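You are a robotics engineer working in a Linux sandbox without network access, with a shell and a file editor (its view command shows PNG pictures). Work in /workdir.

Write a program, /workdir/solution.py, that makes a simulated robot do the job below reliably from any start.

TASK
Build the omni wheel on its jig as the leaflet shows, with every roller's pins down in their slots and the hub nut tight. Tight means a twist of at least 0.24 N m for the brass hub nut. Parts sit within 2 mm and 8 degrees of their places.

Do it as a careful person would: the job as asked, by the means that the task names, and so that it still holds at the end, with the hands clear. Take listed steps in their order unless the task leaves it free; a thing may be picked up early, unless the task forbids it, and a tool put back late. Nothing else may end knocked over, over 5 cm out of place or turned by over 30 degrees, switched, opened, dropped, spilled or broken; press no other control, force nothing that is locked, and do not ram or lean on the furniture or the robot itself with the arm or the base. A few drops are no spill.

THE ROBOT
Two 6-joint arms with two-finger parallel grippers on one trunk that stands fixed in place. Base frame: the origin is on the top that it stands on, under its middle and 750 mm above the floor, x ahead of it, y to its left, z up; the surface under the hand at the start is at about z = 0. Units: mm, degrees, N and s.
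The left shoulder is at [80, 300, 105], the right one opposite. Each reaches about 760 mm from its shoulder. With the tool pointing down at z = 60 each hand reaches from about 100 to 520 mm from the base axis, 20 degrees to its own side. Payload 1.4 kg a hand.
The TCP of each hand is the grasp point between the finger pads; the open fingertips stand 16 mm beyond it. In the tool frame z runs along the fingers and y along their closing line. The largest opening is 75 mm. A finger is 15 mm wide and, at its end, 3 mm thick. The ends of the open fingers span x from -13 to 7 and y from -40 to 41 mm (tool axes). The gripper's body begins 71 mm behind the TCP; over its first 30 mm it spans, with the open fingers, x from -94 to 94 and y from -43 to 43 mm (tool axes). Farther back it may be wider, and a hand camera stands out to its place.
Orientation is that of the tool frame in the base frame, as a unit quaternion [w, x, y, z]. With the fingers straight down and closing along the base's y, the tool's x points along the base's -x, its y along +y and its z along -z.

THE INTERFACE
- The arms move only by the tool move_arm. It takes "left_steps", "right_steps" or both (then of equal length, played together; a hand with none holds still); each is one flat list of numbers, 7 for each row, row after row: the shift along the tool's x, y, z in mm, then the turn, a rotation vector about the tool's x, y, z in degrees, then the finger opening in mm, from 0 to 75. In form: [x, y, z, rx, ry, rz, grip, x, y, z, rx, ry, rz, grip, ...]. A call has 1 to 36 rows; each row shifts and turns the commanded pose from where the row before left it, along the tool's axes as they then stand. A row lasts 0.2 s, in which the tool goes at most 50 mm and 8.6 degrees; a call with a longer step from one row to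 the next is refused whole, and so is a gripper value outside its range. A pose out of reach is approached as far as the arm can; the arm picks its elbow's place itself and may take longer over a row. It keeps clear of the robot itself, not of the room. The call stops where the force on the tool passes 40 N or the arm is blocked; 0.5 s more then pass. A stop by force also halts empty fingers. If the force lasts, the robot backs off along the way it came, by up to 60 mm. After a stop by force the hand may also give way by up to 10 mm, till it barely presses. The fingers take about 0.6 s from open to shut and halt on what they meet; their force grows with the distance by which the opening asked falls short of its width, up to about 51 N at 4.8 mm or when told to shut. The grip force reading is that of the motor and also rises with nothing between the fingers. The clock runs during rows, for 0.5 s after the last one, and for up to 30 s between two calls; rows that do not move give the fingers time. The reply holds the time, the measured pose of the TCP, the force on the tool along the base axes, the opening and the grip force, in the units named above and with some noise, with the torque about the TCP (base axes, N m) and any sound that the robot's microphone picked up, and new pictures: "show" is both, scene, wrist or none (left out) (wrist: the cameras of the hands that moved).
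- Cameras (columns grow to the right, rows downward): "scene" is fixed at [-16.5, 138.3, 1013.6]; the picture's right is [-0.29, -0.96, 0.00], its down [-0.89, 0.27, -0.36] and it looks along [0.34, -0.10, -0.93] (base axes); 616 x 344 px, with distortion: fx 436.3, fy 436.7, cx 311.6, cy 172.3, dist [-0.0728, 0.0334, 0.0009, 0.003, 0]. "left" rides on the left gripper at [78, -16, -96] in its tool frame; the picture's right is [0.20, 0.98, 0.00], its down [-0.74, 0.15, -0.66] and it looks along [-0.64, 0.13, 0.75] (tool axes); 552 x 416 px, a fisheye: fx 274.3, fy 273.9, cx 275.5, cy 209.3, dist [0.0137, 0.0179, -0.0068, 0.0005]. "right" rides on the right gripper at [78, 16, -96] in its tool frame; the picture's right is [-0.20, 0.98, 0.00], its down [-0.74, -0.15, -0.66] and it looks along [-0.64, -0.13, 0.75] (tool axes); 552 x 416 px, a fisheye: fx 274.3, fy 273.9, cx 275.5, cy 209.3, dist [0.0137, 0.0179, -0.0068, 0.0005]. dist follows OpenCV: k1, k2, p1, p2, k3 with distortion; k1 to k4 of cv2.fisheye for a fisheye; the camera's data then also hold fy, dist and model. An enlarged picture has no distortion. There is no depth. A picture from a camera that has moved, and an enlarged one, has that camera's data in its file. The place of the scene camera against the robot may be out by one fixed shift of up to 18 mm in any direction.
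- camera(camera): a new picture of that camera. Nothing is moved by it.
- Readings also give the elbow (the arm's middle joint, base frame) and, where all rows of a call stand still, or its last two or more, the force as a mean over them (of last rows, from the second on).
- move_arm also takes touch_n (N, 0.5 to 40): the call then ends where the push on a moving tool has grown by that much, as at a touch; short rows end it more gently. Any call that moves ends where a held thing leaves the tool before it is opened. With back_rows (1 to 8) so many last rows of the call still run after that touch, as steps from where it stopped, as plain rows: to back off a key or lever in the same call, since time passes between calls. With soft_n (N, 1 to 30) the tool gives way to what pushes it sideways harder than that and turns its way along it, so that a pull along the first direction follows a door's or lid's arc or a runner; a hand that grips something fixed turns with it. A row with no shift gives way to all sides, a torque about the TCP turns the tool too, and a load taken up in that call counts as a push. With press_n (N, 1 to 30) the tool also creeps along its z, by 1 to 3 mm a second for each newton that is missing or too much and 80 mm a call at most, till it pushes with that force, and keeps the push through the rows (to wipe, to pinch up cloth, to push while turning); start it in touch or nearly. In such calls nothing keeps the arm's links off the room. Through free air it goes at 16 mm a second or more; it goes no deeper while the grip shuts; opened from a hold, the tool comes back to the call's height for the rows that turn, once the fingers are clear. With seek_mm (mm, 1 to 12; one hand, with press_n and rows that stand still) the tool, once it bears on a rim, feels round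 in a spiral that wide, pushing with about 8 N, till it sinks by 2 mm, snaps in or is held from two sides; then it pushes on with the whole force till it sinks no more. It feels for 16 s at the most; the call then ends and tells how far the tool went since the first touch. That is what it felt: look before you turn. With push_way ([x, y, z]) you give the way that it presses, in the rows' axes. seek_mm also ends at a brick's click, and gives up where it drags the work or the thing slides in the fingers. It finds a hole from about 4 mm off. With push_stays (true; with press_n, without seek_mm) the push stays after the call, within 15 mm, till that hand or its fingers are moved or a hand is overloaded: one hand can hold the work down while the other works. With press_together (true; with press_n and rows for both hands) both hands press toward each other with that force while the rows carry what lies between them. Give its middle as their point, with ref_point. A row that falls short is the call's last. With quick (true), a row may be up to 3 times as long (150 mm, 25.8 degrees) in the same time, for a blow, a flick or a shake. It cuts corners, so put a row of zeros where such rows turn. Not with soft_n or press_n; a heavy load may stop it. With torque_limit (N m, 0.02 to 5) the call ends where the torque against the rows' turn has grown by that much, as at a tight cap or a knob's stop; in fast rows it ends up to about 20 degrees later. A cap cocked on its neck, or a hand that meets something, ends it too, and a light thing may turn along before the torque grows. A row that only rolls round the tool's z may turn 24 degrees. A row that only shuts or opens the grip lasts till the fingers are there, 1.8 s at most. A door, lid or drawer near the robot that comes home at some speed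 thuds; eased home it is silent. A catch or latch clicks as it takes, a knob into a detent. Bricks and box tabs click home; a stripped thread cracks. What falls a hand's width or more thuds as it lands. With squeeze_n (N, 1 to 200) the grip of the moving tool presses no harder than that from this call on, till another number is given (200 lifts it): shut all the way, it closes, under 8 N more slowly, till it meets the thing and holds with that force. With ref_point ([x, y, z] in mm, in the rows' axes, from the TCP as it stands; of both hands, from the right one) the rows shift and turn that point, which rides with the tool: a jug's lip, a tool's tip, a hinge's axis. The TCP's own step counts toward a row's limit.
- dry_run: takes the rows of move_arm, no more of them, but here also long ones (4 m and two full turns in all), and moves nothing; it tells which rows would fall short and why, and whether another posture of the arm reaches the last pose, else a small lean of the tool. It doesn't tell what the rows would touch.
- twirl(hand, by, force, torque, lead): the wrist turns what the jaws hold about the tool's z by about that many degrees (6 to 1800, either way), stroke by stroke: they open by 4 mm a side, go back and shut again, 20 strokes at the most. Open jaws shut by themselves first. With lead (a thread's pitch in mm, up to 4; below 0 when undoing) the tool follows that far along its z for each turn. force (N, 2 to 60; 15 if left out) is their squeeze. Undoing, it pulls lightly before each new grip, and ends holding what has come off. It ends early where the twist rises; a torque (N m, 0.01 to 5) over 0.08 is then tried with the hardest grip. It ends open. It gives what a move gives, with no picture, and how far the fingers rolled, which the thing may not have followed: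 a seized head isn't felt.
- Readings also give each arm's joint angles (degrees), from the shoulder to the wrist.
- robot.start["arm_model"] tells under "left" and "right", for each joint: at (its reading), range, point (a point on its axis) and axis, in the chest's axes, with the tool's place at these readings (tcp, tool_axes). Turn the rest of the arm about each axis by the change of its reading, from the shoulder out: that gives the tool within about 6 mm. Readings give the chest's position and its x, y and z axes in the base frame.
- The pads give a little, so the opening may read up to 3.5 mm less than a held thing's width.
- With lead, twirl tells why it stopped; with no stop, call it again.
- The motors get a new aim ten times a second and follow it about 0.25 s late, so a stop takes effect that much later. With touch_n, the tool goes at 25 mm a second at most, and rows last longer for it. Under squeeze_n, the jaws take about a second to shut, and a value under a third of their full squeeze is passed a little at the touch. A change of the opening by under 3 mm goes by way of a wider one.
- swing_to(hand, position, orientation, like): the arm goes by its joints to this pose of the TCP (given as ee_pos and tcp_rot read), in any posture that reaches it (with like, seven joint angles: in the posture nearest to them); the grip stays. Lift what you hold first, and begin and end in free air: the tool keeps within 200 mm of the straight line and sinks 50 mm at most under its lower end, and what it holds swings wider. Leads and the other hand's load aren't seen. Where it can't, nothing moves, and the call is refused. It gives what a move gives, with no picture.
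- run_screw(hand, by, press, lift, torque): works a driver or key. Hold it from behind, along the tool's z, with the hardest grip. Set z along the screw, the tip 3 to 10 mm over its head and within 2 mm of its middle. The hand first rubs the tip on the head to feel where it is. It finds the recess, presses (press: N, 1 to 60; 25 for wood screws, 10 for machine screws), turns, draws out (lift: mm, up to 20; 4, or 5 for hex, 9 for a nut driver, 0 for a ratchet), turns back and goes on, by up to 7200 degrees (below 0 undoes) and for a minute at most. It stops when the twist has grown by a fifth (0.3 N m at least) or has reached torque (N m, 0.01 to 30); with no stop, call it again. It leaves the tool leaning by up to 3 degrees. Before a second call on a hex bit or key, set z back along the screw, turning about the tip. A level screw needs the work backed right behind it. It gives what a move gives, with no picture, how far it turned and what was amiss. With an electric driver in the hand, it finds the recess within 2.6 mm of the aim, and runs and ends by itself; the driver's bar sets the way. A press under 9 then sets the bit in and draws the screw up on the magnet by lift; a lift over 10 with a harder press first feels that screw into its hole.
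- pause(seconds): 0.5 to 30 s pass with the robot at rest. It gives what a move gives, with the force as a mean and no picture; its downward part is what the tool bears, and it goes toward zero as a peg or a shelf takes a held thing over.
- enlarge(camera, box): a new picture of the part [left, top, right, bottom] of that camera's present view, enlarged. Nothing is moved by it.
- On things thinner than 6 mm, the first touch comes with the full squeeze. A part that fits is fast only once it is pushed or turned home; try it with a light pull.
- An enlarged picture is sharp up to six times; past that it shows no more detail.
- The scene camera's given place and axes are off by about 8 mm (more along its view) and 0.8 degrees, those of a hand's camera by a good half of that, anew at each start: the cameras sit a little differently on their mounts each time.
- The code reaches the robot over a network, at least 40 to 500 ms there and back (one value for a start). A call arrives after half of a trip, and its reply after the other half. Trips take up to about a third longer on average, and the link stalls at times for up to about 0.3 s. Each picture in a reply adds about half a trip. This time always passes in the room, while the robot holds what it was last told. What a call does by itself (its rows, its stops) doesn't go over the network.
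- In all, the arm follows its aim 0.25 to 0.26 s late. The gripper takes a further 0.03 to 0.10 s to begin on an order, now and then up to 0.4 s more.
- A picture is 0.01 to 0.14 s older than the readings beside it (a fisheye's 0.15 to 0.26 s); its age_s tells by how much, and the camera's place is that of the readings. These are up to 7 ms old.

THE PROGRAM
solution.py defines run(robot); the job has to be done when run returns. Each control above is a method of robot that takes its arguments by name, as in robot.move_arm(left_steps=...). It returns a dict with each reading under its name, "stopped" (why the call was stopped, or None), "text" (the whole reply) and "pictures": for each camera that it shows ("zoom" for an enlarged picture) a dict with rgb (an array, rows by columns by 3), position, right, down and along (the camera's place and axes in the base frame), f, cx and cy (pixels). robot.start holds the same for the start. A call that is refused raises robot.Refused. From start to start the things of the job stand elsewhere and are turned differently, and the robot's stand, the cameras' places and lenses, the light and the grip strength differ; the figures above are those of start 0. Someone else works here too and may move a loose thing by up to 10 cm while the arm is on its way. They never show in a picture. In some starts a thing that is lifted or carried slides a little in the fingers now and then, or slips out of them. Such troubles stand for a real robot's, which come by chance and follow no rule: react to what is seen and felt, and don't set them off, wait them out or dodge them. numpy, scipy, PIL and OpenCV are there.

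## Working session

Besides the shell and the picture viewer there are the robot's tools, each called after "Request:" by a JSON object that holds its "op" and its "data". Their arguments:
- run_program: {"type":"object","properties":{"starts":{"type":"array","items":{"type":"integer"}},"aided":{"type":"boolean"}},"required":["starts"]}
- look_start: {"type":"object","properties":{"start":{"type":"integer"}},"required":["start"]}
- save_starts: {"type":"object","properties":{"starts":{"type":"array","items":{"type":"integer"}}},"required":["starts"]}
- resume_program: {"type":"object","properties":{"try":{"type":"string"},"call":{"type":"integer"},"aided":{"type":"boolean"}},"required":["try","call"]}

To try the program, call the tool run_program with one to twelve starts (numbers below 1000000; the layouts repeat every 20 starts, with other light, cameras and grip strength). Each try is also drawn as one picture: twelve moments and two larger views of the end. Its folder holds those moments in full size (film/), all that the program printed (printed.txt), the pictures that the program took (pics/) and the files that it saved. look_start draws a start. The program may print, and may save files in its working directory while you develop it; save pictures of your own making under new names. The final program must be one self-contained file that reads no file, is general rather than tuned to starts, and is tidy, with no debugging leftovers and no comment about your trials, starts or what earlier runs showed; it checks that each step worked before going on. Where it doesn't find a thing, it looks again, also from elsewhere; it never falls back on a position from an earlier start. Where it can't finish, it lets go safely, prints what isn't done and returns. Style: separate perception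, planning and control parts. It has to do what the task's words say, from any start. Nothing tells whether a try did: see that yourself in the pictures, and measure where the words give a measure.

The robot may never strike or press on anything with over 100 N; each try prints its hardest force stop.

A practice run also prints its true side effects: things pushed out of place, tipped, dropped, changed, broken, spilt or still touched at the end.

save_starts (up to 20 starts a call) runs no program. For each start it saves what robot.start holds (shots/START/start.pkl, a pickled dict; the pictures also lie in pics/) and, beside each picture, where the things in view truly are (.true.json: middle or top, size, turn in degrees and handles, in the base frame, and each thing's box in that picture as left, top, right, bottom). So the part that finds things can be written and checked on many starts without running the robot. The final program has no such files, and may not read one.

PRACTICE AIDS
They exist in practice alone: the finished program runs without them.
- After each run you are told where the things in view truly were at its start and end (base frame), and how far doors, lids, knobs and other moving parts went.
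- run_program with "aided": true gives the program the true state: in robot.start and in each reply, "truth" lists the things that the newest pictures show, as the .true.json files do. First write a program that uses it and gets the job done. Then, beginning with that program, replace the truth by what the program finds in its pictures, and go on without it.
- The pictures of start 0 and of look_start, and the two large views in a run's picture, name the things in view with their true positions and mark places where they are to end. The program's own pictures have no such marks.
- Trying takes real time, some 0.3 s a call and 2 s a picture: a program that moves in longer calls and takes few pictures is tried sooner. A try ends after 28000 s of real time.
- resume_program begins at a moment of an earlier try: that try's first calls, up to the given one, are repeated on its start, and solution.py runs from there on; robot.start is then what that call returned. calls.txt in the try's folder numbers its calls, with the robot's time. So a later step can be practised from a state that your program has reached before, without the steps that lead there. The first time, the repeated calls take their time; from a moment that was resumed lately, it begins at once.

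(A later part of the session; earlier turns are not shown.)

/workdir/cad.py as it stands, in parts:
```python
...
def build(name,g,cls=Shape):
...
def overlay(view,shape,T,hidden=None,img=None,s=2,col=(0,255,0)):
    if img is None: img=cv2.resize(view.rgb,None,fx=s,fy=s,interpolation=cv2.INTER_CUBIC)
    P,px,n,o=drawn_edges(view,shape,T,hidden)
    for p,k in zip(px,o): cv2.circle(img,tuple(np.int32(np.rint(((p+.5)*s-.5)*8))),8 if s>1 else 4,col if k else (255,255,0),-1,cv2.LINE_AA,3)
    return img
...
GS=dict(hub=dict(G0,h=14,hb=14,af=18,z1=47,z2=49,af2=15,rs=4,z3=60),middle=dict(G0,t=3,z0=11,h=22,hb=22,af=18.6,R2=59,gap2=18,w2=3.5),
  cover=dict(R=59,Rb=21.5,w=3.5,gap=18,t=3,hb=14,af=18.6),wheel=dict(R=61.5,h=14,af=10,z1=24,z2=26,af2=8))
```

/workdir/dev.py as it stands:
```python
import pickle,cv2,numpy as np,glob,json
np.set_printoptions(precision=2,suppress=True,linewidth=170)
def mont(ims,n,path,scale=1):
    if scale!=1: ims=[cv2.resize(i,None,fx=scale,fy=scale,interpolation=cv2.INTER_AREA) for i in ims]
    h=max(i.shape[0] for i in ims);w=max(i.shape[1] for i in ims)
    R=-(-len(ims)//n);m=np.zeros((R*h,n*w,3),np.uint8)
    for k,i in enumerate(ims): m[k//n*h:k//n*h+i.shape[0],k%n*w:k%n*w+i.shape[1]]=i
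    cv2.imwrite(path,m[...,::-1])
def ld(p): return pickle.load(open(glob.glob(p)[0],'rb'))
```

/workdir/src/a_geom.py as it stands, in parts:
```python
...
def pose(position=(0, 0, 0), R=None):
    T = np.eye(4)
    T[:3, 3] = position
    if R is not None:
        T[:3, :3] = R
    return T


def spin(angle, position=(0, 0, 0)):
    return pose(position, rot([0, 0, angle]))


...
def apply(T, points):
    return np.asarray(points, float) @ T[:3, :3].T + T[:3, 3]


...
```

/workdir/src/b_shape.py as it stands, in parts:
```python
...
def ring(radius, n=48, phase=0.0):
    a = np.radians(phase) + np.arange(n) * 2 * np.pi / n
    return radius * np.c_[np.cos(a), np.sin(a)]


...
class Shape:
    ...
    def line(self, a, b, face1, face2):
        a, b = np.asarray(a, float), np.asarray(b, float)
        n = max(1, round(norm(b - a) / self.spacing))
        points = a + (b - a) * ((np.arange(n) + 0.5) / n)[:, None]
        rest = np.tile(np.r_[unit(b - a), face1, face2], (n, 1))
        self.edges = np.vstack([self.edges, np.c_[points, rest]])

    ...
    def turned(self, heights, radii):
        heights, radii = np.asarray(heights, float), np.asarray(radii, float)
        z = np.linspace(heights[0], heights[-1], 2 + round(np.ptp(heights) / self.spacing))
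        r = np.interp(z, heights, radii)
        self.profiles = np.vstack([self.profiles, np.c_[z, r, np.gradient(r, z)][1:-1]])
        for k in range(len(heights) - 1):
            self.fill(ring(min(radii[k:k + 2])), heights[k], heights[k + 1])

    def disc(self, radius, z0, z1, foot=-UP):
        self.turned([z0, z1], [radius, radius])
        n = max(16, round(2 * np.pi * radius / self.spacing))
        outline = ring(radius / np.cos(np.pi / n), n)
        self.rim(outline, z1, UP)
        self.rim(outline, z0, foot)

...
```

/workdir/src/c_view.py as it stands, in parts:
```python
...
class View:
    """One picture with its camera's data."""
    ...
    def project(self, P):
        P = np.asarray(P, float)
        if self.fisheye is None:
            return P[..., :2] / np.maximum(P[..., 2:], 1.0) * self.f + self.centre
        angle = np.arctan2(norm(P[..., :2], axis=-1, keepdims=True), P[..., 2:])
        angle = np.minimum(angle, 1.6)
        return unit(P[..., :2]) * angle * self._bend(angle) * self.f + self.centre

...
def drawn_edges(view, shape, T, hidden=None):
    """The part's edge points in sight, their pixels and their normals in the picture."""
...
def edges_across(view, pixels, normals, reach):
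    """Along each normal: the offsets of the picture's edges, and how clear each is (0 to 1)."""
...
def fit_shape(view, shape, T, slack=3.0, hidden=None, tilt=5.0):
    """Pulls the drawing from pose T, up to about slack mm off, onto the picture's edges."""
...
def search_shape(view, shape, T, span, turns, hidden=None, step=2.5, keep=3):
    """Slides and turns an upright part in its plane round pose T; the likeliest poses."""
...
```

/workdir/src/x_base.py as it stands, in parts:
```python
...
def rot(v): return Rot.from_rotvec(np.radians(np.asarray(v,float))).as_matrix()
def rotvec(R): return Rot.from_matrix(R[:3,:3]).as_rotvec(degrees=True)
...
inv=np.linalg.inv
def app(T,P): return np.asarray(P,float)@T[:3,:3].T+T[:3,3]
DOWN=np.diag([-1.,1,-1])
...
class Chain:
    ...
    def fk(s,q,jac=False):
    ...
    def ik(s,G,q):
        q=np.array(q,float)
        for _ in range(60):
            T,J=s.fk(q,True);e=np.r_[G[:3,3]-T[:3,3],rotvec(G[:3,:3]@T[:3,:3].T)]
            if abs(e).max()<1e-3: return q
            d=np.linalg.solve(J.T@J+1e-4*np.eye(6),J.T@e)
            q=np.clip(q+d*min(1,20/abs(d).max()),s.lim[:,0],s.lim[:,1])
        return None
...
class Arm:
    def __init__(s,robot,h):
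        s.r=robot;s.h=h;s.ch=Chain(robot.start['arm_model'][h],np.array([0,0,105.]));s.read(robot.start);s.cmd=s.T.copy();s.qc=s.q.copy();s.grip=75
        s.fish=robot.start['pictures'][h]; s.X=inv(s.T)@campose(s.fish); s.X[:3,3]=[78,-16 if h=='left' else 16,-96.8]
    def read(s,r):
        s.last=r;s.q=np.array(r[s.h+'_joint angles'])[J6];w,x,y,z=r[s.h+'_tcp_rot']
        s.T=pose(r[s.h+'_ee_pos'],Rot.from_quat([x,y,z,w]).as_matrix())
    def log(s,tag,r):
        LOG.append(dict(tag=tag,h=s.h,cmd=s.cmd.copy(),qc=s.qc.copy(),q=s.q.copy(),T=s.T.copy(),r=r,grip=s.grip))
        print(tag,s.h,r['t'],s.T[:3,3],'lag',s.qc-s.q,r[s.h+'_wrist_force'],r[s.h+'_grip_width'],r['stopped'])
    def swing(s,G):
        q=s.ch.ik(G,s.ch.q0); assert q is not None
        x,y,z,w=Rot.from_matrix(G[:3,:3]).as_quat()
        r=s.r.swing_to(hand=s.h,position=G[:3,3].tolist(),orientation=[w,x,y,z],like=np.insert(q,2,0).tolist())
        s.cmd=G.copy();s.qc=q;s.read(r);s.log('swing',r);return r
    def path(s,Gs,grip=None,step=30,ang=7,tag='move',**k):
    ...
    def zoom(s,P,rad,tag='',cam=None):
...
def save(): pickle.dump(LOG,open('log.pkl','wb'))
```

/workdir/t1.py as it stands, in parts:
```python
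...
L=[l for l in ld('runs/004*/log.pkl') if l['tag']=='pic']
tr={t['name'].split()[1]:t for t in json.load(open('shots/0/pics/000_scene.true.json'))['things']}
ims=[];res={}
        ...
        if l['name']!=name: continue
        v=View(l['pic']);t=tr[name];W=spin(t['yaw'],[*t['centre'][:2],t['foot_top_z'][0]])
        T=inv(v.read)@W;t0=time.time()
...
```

View /workdir/v/a.png

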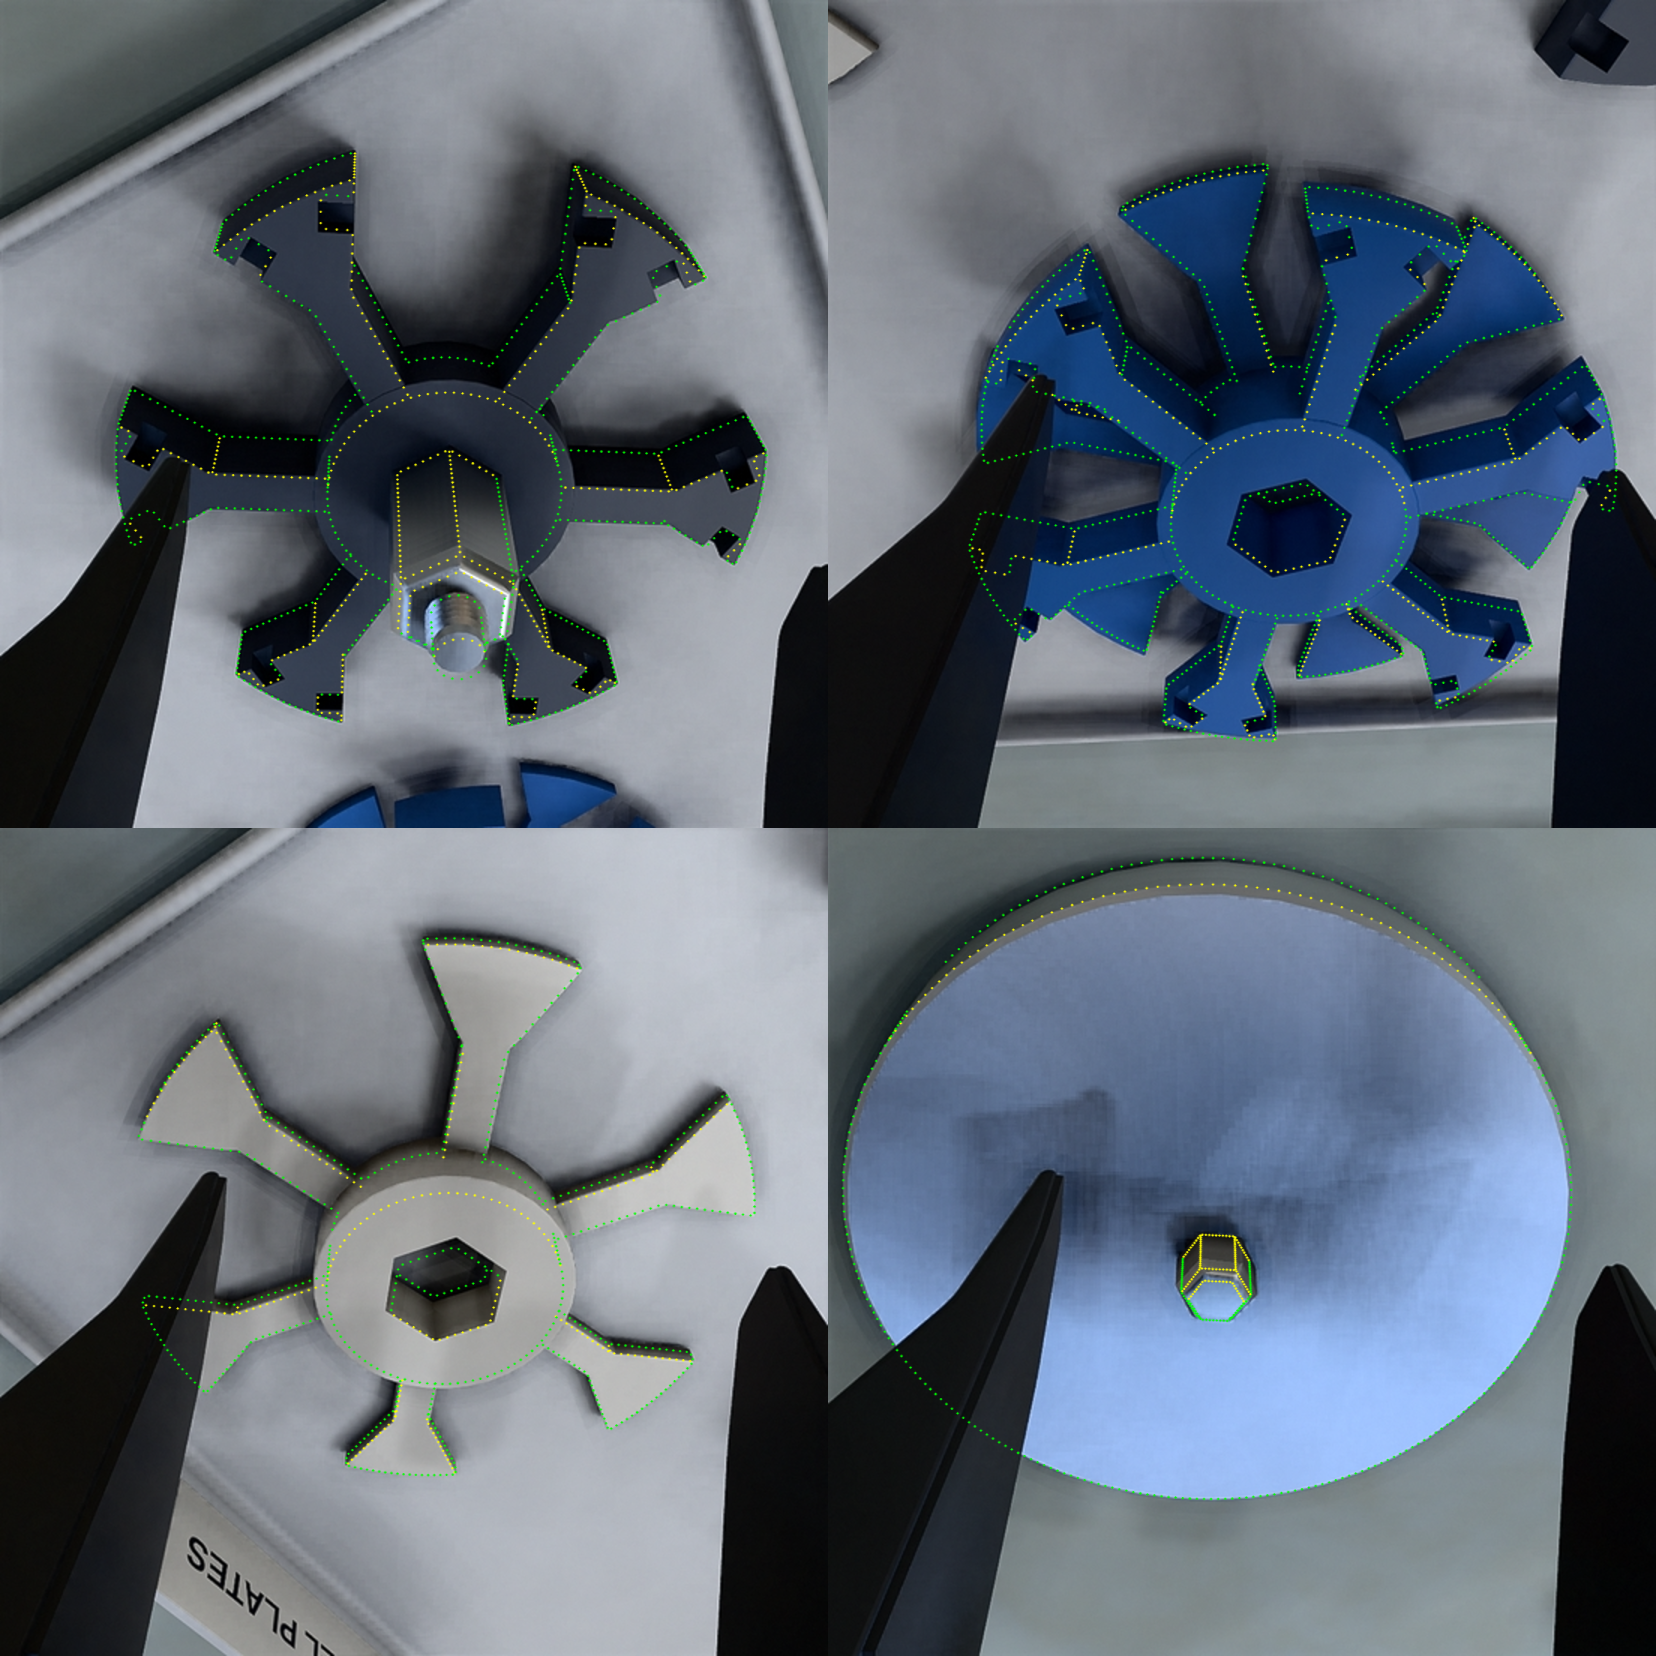

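```bash
cd /workdir; cat >> cad.py <<'EOF'
from scipy.spatial import cKDTree
class Light(Shape):
    CELL=32
    def fill(s,*a,**k): pass
def bundle(name,g,views,Ts,fixed,reaches=(2.5,2,1.5,1,1,.7,.5,.4,.3,.3),bld=build):
    keys=[k for k in g if k not in fixed];g={k:v+(0 if k in fixed else .0013) for k,v in g.items()}
    for rmm in reaches:
        S=bld(name,g);tree=cKDTree(S.edges[:,:3])
        dP=np.array([(bld(name,dict(g,**{k:g[k]+1e-6}),Light).edges[:,:3]-S.edges[:,:3])*1e6 for k in keys])
        n=len(keys)+6*len(views);H=np.eye(n)*.05;b=np.zeros(n)
        for i,(v,T) in enumerate(zip(views,Ts)):
            P,px,nr,o=drawn_edges(v,S,T);d,ix=tree.query(P);m=d<1e-9;P,px,nr,ix=P[m],px[m],nr[m],ix[m]
            reach=max(2,rmm*v.f[0]/T[2,3]);off,cl=edges_across(v,px,nr,np.ceil(reach))
            sc=cl*np.exp(-.5*(off/(reach/2))**2);be=sc.argmax(1);r=np.arange(len(P));gap=off[r,be];w=sc[r,be]
            X=apply(T,P);pull=np.stack([((v.project(X+.01*a)-px)*nr).sum(1)*100 for a in T[:3,:3].T],1)
            J=np.zeros((len(P),n));J[:,:len(keys)]=(dP[:,ix]*pull).sum(2).T;J[:,len(keys)+6*i:len(keys)+6*i+6]=np.c_[pull,np.radians(np.cross(P,pull))]
            H+=(J.T*w)@J;b+=(J.T*w)@gap
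        s=np.linalg.solve(H,b)
        for k,x in zip(keys,s): g[k]+=x
        Ts=[T@pose(x[:3],rot(x[3:])) for T,x in zip(Ts,s[len(keys):].reshape(-1,6))]
    sd=np.sqrt(np.diag(inv(H)))*.4
    print(name,{k:(round(float(g[k]),2),round(float(e),2)) for k,e in zip(keys,sd)})
    return g,Ts
EOF
cat > t2.py <<'EOF'
from cad import *
L=[l for l in ld('runs/004*/log.pkl') if l['tag']=='pic'];res=ld('v/res.pkl')
for n in ('hub','middle','cover'): GS[n].update(Rb=24,gap=17.6)
for n in ('hub','middle'): GS[n].update(Rr=50,sw=2.3,w=4)
GS['hub'].update(af=19,af2=17);GS['middle'].update(af=20,w2=4,gap2=17.6);GS['cover'].update(af=20,w=4);GS['wheel'].update(af=11,R=61,h=15)
ims=[];out={}
for name in GS:
    idx=[i for i,l in enumerate(L) if l['name']==name]
    g,Ts=bundle(name,GS[name],[View(L[i]['pic']) for i in idx],[res[i] for i in idx],['R'],(3,3,2.5,2,2,1.5,1.5,1,1,.7))
    res.update(zip(idx,Ts))
    idx=[i for i,l in enumerate(L) if l['name'].startswith(name)];V=[View(L[i]['pic']) for i in idx]
    g,Ts=bundle(name,g,V,[res.get(i,res.get(i-1)) for i in idx],['R'],(1,1,.7,.7,.5,.4,.3,.3))
    S=build(name,g);out[name]=g
    for i,v,T in zip(idx,V,Ts):
        out[i]=T
        if i in (6,14,22,30): ims.append(overlay(v,S,T))
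mont(ims,2,'v/a.png',.75);pickle.dump(out,open('v/res2.pkl','wb'))
EOF
python3 t2.py
```

```text
hub {'Rb': (23.97, 0.01), 'w': (3.93, 0.0), 'gap': (17.93, 0.0), 'Rr': (50.19, 0.01), 'sw': (2.31, 0.01), 'sd': (23.34, 0.01), 'h': (15.51, 0.02), 'hb': (15.71, 0.03), 'af': (20.12, 0.01), 'z1': (47.46, 0.04), 'z2': (49.99, 0.04), 'af2': (16.88, 0.02), 'rs': (4.11, 0.01), 'z3': (60.14, 0.04)}
hub {'Rb': (23.96, 0.0), 'w': (3.93, 0.0), 'gap': (17.91, 0.0), 'Rr': (50.2, 0.01), 'sw': (2.32, 0.0), 'sd': (23.35, 0.01), 'h': (15.5, 0.01), 'hb': (15.72, 0.02), 'af': (20.12, 0.01), 'z1': (47.51, 0.03), 'z2': (50.07, 0.03), 'af2': (16.96, 0.01), 'rs': (4.01, 0.01), 'z3': (60.07, 0.03)}
middle {'Rb': (23.94, 0.01), 'w': (3.94, 0.0), 'gap': (17.91, 0.0), 'Rr': (50.17, 0.01), 'sw': (2.32, 0.01), 'sd': (23.34, 0.01), 't': (3.52, 0.02), 'z0': (7.85, 0.02), 'h': (20.91, 0.02), 'hb': (21.12, 0.02), 'af': (20.53, 0.02), 'R2': (59.01, 0.01), 'gap2': (17.89, 0.0), 'w2': (3.92, 0.0)}
middle {'Rb': (23.94, 0.0), 'w': (3.93, 0.0), 'gap': (17.9, 0.0), 'Rr': (50.17, 0.01), 'sw': (2.33, 0.0), 'sd': (23.34, 0.01), 't': (3.6, 0.01), 'z0': (7.9, 0.02), 'h': (20.97, 0.02), 'hb': (21.19, 0.02), 'af': (20.54, 0.01), 'R2': (59.01, 0.01), 'gap2': (17.88, 0.0), 'w2': (3.92, 0.0)}
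cover {'Rb': (23.94, 0.01), 'w': (3.96, 0.0), 'gap': (17.87, 0.0), 't': (0.1, 0.02), 'hb': (9.77, 0.02), 'af': (20.39, 0.02)}
cover {'Rb': (23.94, 0.0), 'w': (3.94, 0.0), 'gap': (17.87, 0.0), 't': (0.06, 0.01), 'hb': (9.65, 0.01), 'af': (20.51, 0.01)}
wheel {'h': (16.22, 0.05), 'af': (12.02, 0.01), 'z1': (23.79, 0.05), 'z2': (25.97, 0.06), 'af2': (9.16, 0.02)}
wheel {'h': (16.56, 0.05), 'af': (11.99, 0.01), 'z1': (24.24, 0.05), 'z2': (26.33, 0.06), 'af2': (9.25, 0.01)}
```

View /workdir/v/a.png

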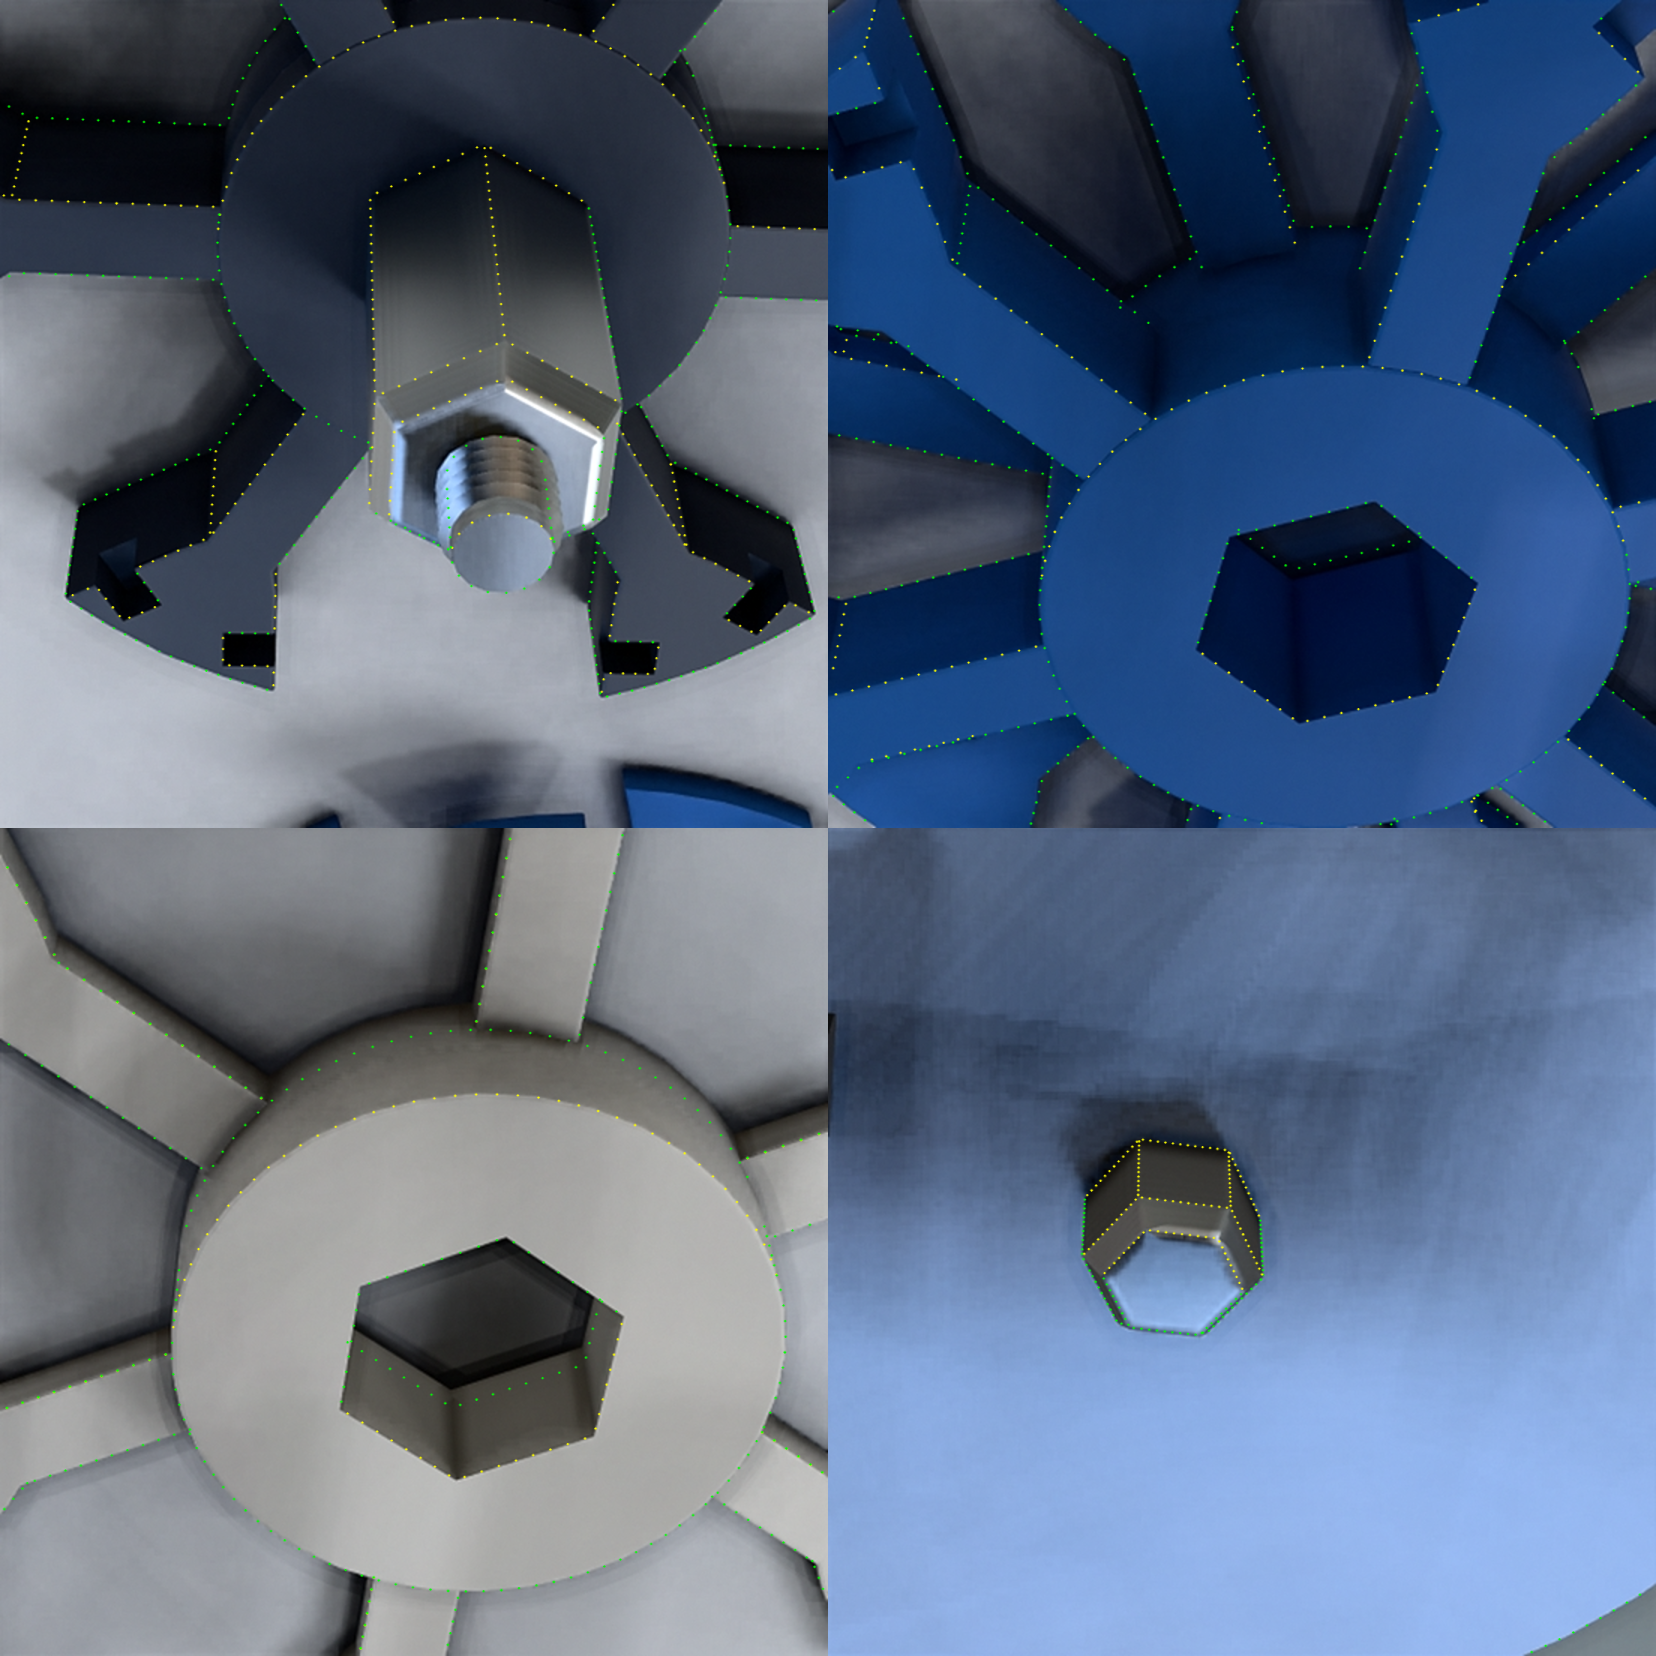

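```bash
cd /workdir; cat > t3.py <<'EOF'
from cad import *
import importlib.util
sp=importlib.util.spec_from_file_location('xb','src/x_base.py');xb=importlib.util.module_from_spec(sp);sp.loader.exec_module(xb)
from scipy.optimize import least_squares
L=[l for l in ld('runs/004*/log.pkl') if l['tag']=='pic'];res=ld('v/res2.pkl')
st=ld('shots/0/start.pkl');ch=xb.Chain(st['arm_model']['left'],np.array([0,0,105.]))
tr={t['name'].split()[1]:t for t in json.load(open('shots/0/pics/000_scene.true.json'))['things']}
Xs=np.array([inv(ch.fk(l['q']))@View(l['pic']).read for l in L[:32]])
print(Xs[:,:3,3].mean(0),Xs[:,:3,3].std(0),rotvec(Xs).mean(0),rotvec(Xs).std(0))
X=pose(np.median(Xs[:,:3,3],0),rot(np.median(rotvec(Xs),0)))
names=list(GS);D=[]
for i,l in enumerate(L[:32]):
    if l['name'] in names:
        q=ch.ik(View(l['pic']).read@inv(X),l['q']);T=res[i].copy()
        if l['name']=='cover': T=T@pose([0,0,-4])
        if l['name']!='wheel':T[:3,3]*=.996
        D.append((names.index(l['name']),q,T,l['qc']-q))
def model(p,use):
    r=[]
    for k,q,T,lag in D:
        t=tr[names[k]];W=spin(t['yaw']+p[3*k+2],[t['centre'][0]+p[3*k],t['centre'][1]+p[3*k+1],t['foot_top_z'][0]])
        F,J=ch.fk(q,True)
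        Jg=J[2]+np.radians(np.cross(J[3:].T,F[:3,:3]@[-44,0,-150]))[:,2]
        dq=p[12:18]+p[24:30]*Jg/5*('g' in use)+p[30:36]*np.tanh(lag/.2)*('b' in use)
        C=pose(p[36:39]*('w' in use),rot(p[39:42]*('w' in use)))@ch.fk(q+dq)@X@pose(p[18:21],rot(p[21:24]))
        E=C@T;e=rotvec(E@inv(W))
        r.append(np.r_[E[:3,3]-W[:3,3],e*3*([1,1,1] if k<3 else [.3,.3,.1])])
    return np.array(r)
for use in ('','g','b','w','gb','gbw'):
    s=least_squares(lambda p:np.r_[model(p,use).ravel()/.3,p[:12]/.3,p[12:18]/3,p[18:21]/4,p[21:24]/.6,p[24:]/2],np.zeros(42))
    r=model(s.x,use);print(use,r.std(0),'off',s.x[12:18],'cam',s.x[18:24],'\n g',s.x[24:30],'b',s.x[30:36],'w',s.x[36:])
o=ld('runs/002*/out.pkl')
def bld(name,g,cls=Shape):
    if name=='roller':
        S=cls(-23,23,22.5,0,.7);z=np.linspace(-g['l'],g['l'],15)
        S.turned(z,g['r']-(g['r']-g['re'])*(z/g['l'])**2)
        for s in (1,-1): S.rim(ring(g['re'],60),s*g['l'],s*UP)
        S.disc(g['rp'],g['l'],g['L'],UP*1e-3);S.disc(g['rp'],-g['L'],-g['l'])
    return S
v=View(o[8]['pictures']['zoom']);print(v.f,v.centre)
T=inv(v.read)@pose([385,-261,13.5],rot([0,0,3])@rot([90,0,0]))
m=(v.rgb[...,0]>1.8*v.rgb[...,1]);c=np.argwhere(m).mean(0)[::-1];T[:3,3]=v.ray(c)*norm(T[:3,3])
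S=bld('roller',dict(r=9.5,re=7.0,l=17,L=22.5,rp=1.75));f=fit_shape(v,S,T,2);print(f.support,v.read@f.T)
mont([overlay(v,S,f.T)],1,'v/a.png')
EOF
python3 t3.py
```

```text
[ 78.4  -16.54 -97.26] [0.41 0.26 0.25] [-34.31 -27.97  74.69] [0.05 0.07 0.06]
 [0.71 1.5  1.67 1.08 0.66 0.64] off [-0.47  1.35 -2.44  3.87 -0.27  0.65] cam [-6.96 -7.29  3.58  0.24  0.12  0.53] 
 g [0. 0. 0. 0. 0. 0.] b [0. 0. 0. 0. 0. 0.] w [0. 0. 0. 0. 0. 0.]
g [0.73 1.57 1.03 0.98 1.09 0.63] off [-0.46  3.6  -0.89  3.78 -0.26  0.64] cam [-6.76 -7.44  2.25  0.05  0.08  0.49] 
 g [ 0.    1.66  2.12 -1.89 -1.4   0.  ] b [0. 0. 0. 0. 0. 0.] w [0. 0. 0. 0. 0. 0.]
b [0.49 1.14 1.59 0.84 0.91 0.31] off [-0.49  1.43 -4.11  5.29 -1.17 -0.23] cam [-7.8  -7.39  4.33  0.11  0.07  0.58] 
 g [-0.  0. -0. -0. -0.  0.] b [-0.35 -0.15  1.5   1.23  1.16  0.04] w [0. 0. 0. 0. 0. 0.]
w [0.44 0.62 0.41 0.2  0.22 0.61] off [-3.09  0.47 -0.08  3.9   0.14  1.03] cam [-6.43 -7.08  2.65 -0.35 -0.04  0.34] 
 g [ 0. -0.  0. -0. -0. -0.] b [-0.  0. -0.  0.  0.  0.] w [ 1.6   2.9  -0.74 -0.13 -0.84 -3.02]
gb [0.52 1.16 1.04 0.73 1.3  0.3 ] off [-0.47  3.59 -2.29  4.46 -1.2  -0.23] cam [-7.62 -7.14  2.71 -0.09  0.05  0.56] 
 g [ 0.    1.63  0.64 -6.03 -0.58  0.  ] b [-0.35 -0.04  0.12  0.61  1.22  0.02] w [0. 0. 0. 0. 0. 0.]
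gbw [0.16 0.32 0.35 0.18 0.12 0.22] off [-3.16 -0.09 -0.42  3.34  0.18  0.53] cam [-6.91 -5.4   1.32 -0.31 -0.05  0.39] 
 g [-0.   -0.4  -0.74 -2.05  0.01 -0.  ] b [-0.2  -0.05 -0.11 -0.41 -0.04 -0.06] w [ 1.5   2.44 -2.06 -0.15 -0.78 -3.  ]
[1670.4 1670.4] [  36.9 1041.3]
0.665 [[   1.     -0.      0.05  381.56]
 [   0.05    0.03   -1.   -263.84]
 [   0.      1.      0.03   20.58]
 [   0.      0.      0.      1.  ]]
```

View /workdir/v/a.png

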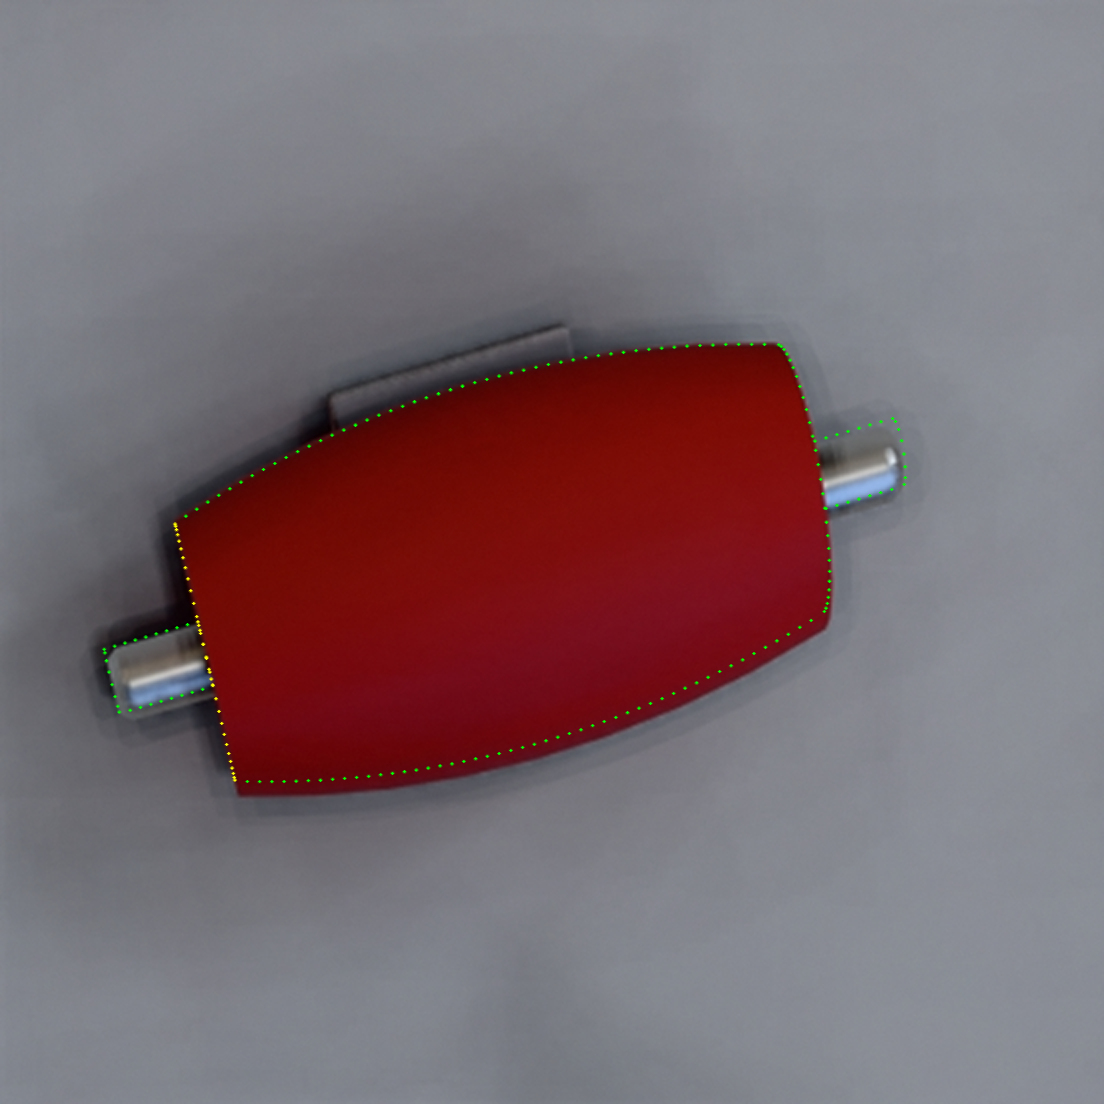

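```bash
cd /workdir; cat > src/x2.py <<'EOF'
def run(robot):
    try: go(robot)
    finally: save()
def go(robot):
    L=Arm(robot,'left');R=Arm(robot,'right')
    tr={t['name'].split()[1]:t for t in robot.start['truth']}
    c=np.array(tr['cover']['centre'],float)
    L.swing(pose(c+[20,0,90],DOWN));R.swing(pose([350,-200,130],DOWN))
    L.path([pose(c+[20,0,45],DOWN)]*4)
    L.zoom(c,75,'cover')
    for j,d in enumerate((.15,.4,.3,.22,.22,.4)):
        for s in [1]*8+[-1]*13+[5]:
            q=L.qc.copy();q[j]+=s*d
            L.path([L.ch.fk(q)]*3);L.zoom(c,75,'j%d'%j)
    rs=np.array([t['centre'] for t in robot.start['truth'] if t['name']=='red roller']);c=rs[4]
    for yaw,off,hgt in ((-90,0,30),(-90,40,30),(-45,20,30),(0,20,30),(0,50,30),(45,20,30),(90,0,30)):
        Rm=rot([0,0,yaw])@DOWN
        R.path([pose(c+[0,0,hgt+15]-Rm[:,0]*off,Rm)]*4);R.zoom(c,38,'roller')
    R.path([pose([200,-150,120],rot([0,0,90])@DOWN)]*3)
    L.path([pose([250,220,140],rot([0,0,-90])@DOWN)]*3)
    for A in (L,R):
        for g in (75,40,20,4):
            A.path([A.cmd]*4,grip=g)
            A.zoom(app(A.T,[0,0,8]),max(26,g*.6+12),'fing')
        A.path([A.cmd]*4,grip=20)
        A.zoom(app(A.T,[0,0,-25]),70,'fingw')
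EOF
cat src/x_base.py src/x2.py | sed 's/^        print(tag,s.h/        if 0: print(tag,s.h/' > solution.py
```

```text
(no output)
```

Request:
{"op": "run_program", "data": {"starts": [4], "aided": true}}

```text
start 4: the program ran to its end; ended at 213 s after 304 calls; force stops 0; side effects: none; picture: runs/005_start4/film.png
truly, at the start (base frame, mm): steel wheel jig middle [181.0, 69.0, 13.0], turned -178.0 degrees; grey hub plate middle [238.0, 308.0, 34.0], turned -101.0 degrees; blue middle plate middle [314.0, 428.0, 15.0], turned -87.0 degrees; white cover plate middle [378.0, 285.0, 11.0], turned -111.0 degrees; red roller middle [256.0, -84.0, 14.0], turned 179.0 degrees; red roller middle [255.0, -166.0, 14.0], turned 179.0 degrees; red roller middle [253.0, -248.0, 14.0], turned 179.0 degrees; red roller middle [318.0, -85.0, 14.0], turned 179.0 degrees; red roller middle [317.0, -167.0, 14.0], turned 179.0 degrees; red roller middle [315.0, -249.0, 14.0], turned 179.0 degrees; red roller middle [380.0, -86.0, 14.0], turned 179.0 degrees; red roller middle [379.0, -168.0, 14.0], turned 179.0 degrees; red roller middle [377.0, -250.0, 14.0], turned 179.0 degrees; red roller middle [442.0, -87.0, 14.0], turned 179.0 degrees; red roller middle [441.0, -169.0, 14.0], turned 179.0 degrees; red roller middle [439.0, -251.0, 14.0], turned 179.0 degrees
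truly, at the end (base frame, mm): steel wheel jig middle [181.0, 69.0, 13.0], turned -178.0 degrees; grey hub plate middle [238.0, 308.0, 34.0], turned -101.0 degrees; blue middle plate middle [314.0, 428.0, 15.0], turned -87.0 degrees; white cover plate middle [378.0, 285.0, 11.0], turned -111.0 degrees; red roller middle [256.0, -84.0, 14.0], turned 179.0 degrees; red roller middle [255.0, -166.0, 14.0], turned 179.0 degrees; red roller middle [253.0, -248.0, 14.0], turned 179.0 degrees; red roller middle [318.0, -85.0, 14.0], turned 179.0 degrees; red roller middle [317.0, -167.0, 14.0], turned 179.0 degrees; red roller middle [315.0, -249.0, 14.0], turned 179.0 degrees; red roller middle [380.0, -86.0, 14.0], turned 179.0 degrees; red roller middle [379.0, -168.0, 14.0], turned 179.0 degrees; red roller middle [377.0, -250.0, 14.0], turned 179.0 degrees; red roller middle [442.0, -87.0, 14.0], turned 179.0 degrees; red roller middle [441.0, -169.0, 14.0], turned 179.0 degrees; red roller middle [439.0, -251.0, 14.0], turned 179.0 degrees
```

```bash
cd /workdir; cat >> cad.py <<'EOF'
G0=dict(R=58.8,Rb=23.9,w=3.93,gap=17.83,Rr=50,sw=2.3,sd=23.25)
GS=dict(hub=dict(G0,h=15.5,hb=15.7,af=20,z1=47.4,z2=50,af2=17,rs=4,z3=60),middle=dict(G0,t=4,z0=8.3,h=21.3,hb=21.5,af=20.45,R2=58.8,gap2=17.83,w2=3.93),
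  cover=dict(R=58.8,Rb=23.9,w=3.93,gap=17.83,t=4,hb=13.6,af=20.45),wheel=dict(R=61.5,h=16,af=12,z1=23.7,z2=25.8,af2=9.2))
import importlib.util
sp=importlib.util.spec_from_file_location('xb','src/x_base.py');xb=importlib.util.module_from_spec(sp);sp.loader.exec_module(xb)
EOF
cat > t4.py <<'EOF'
from cad import *
A=ld('runs/005*/log.pkl');L=[l for l in A if l['tag']=='pic']
st=ld('shots/4/start.pkl');ch=xb.Chain(st['arm_model']['left'],np.array([0,0,105.]))
t=[t for t in json.load(open('shots/4/pics/000_scene.true.json'))['things'] if 'cover' in t['name']][0]
W=spin(t['yaw'],[*t['centre'][:2],4]);S=build('cover',GS['cover'])
LL=[l for l in L if l['name'][0] in 'cj']
Xs=np.array([inv(ch.fk(l['q']))@View(l['pic']).read for l in LL]);X=pose(np.mean(Xs[:,:3,3],0),rot(np.mean(rotvec(Xs),0)))
v=View(L[0]['pic']);T=max((fit_shape(v,S,x,4) for x in search_shape(v,S,inv(v.read)@W,30,np.arange(-10,11,4))),key=lambda f:f.count).T
W=v.read@T;print(W[:3,3],t['centre'],rotvec(W@spin(-t['yaw'])));out=[]
for l in LL:
    v=View(l['pic']);f=fit_shape(v,S,inv(v.read)@W,4)
    qt=ch.ik(W@inv(f.T)@inv(X),l['q']);qr=ch.ik(v.read@inv(X),l['q']);out.append((l['qc'],qr,qt))
out=np.array(out);np.save('v/o.npy',out)
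import matplotlib;matplotlib.use('Agg');import matplotlib.pyplot as plt
fig,ax=plt.subplots(3,2,figsize=(16,12))
for j in range(6):
    a=ax.flat[j];s=slice(j*22,j*22+26)
    for k,n in enumerate(('cmd','read','true')): a.plot(out[s,k,j],'.-',label=n)
    a.grid();a.legend()
plt.tight_layout();plt.savefig('v/a.png',dpi=90)
EOF
python3 t4.py; python3 -c "
from dev import *
L=[l for l in ld('runs/005*/log.pkl') if l['tag']=='pic']
mont([np.uint8(255*(l['pic']['rgb']/255)**.55) for l in L if l['name'].startswith('fing')],5,'v/b.png',.7)
mont([l['pic']['rgb'] for l in L if l['name'].startswith('roller')],4,'v/c.png',.5)"
```

```text
[370.57 282.63  12.22] [378.0, 285.0, 11.0] [ 1.11  0.07 -3.19]Traceback (most recent call last):
  File "/workdir/t4.py", line 14, in <module>
    import matplotlib;matplotlib.use('Agg');import matplotlib.pyplot as plt
    ^^^^^^^^^^^^^^^^^
ModuleNotFoundError: No module named 'matplotlib'
```

```bash
cd /workdir; cat >> dev.py <<'EOF'
def plot(series,title='',w=620,h=340,x=None):
    im=np.full((h,w,3),255,np.uint8);S=[np.array(s,float) for s in series];lo=min(s.min() for s in S);hi=max(s.max() for s in S)+1e-9
    st=10**np.floor(np.log10((hi-lo)/2));Y=lambda v:int(h-15-(v-lo)/(hi-lo)*(h-30))
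    if (hi-lo)/st<5: st/=2
    for g in np.arange(np.ceil(lo/st)*st,hi,st): cv2.line(im,(40,Y(g)),(w,Y(g)),(220,220,220));cv2.putText(im,'%g'%round(g,3),(0,Y(g)+4),0,.4,(0,0,0))
    for s,c in zip(S,[(0,0,0),(220,0,0),(0,150,0),(0,0,220),(200,0,200),(0,170,170)]):
        p=np.array([[45+i*(w-55)/max(1,len(s)-1),Y(v)] for i,v in enumerate(s)],np.int32);cv2.polylines(im,[p],False,c,1,cv2.LINE_AA)
        for q in p: cv2.circle(im,tuple(q),2,c,-1)
    cv2.putText(im,title,(w-200,15),0,.5,(0,0,0));return im
EOF
python3 -c "
from dev import *
o=np.load('v/o.npy');mont([plot(o[j*22:j*22+28,:,j].T,'J%d'%(j+1)) for j in range(6)],2,'v/a.png')"
```

```text
(no output)
```

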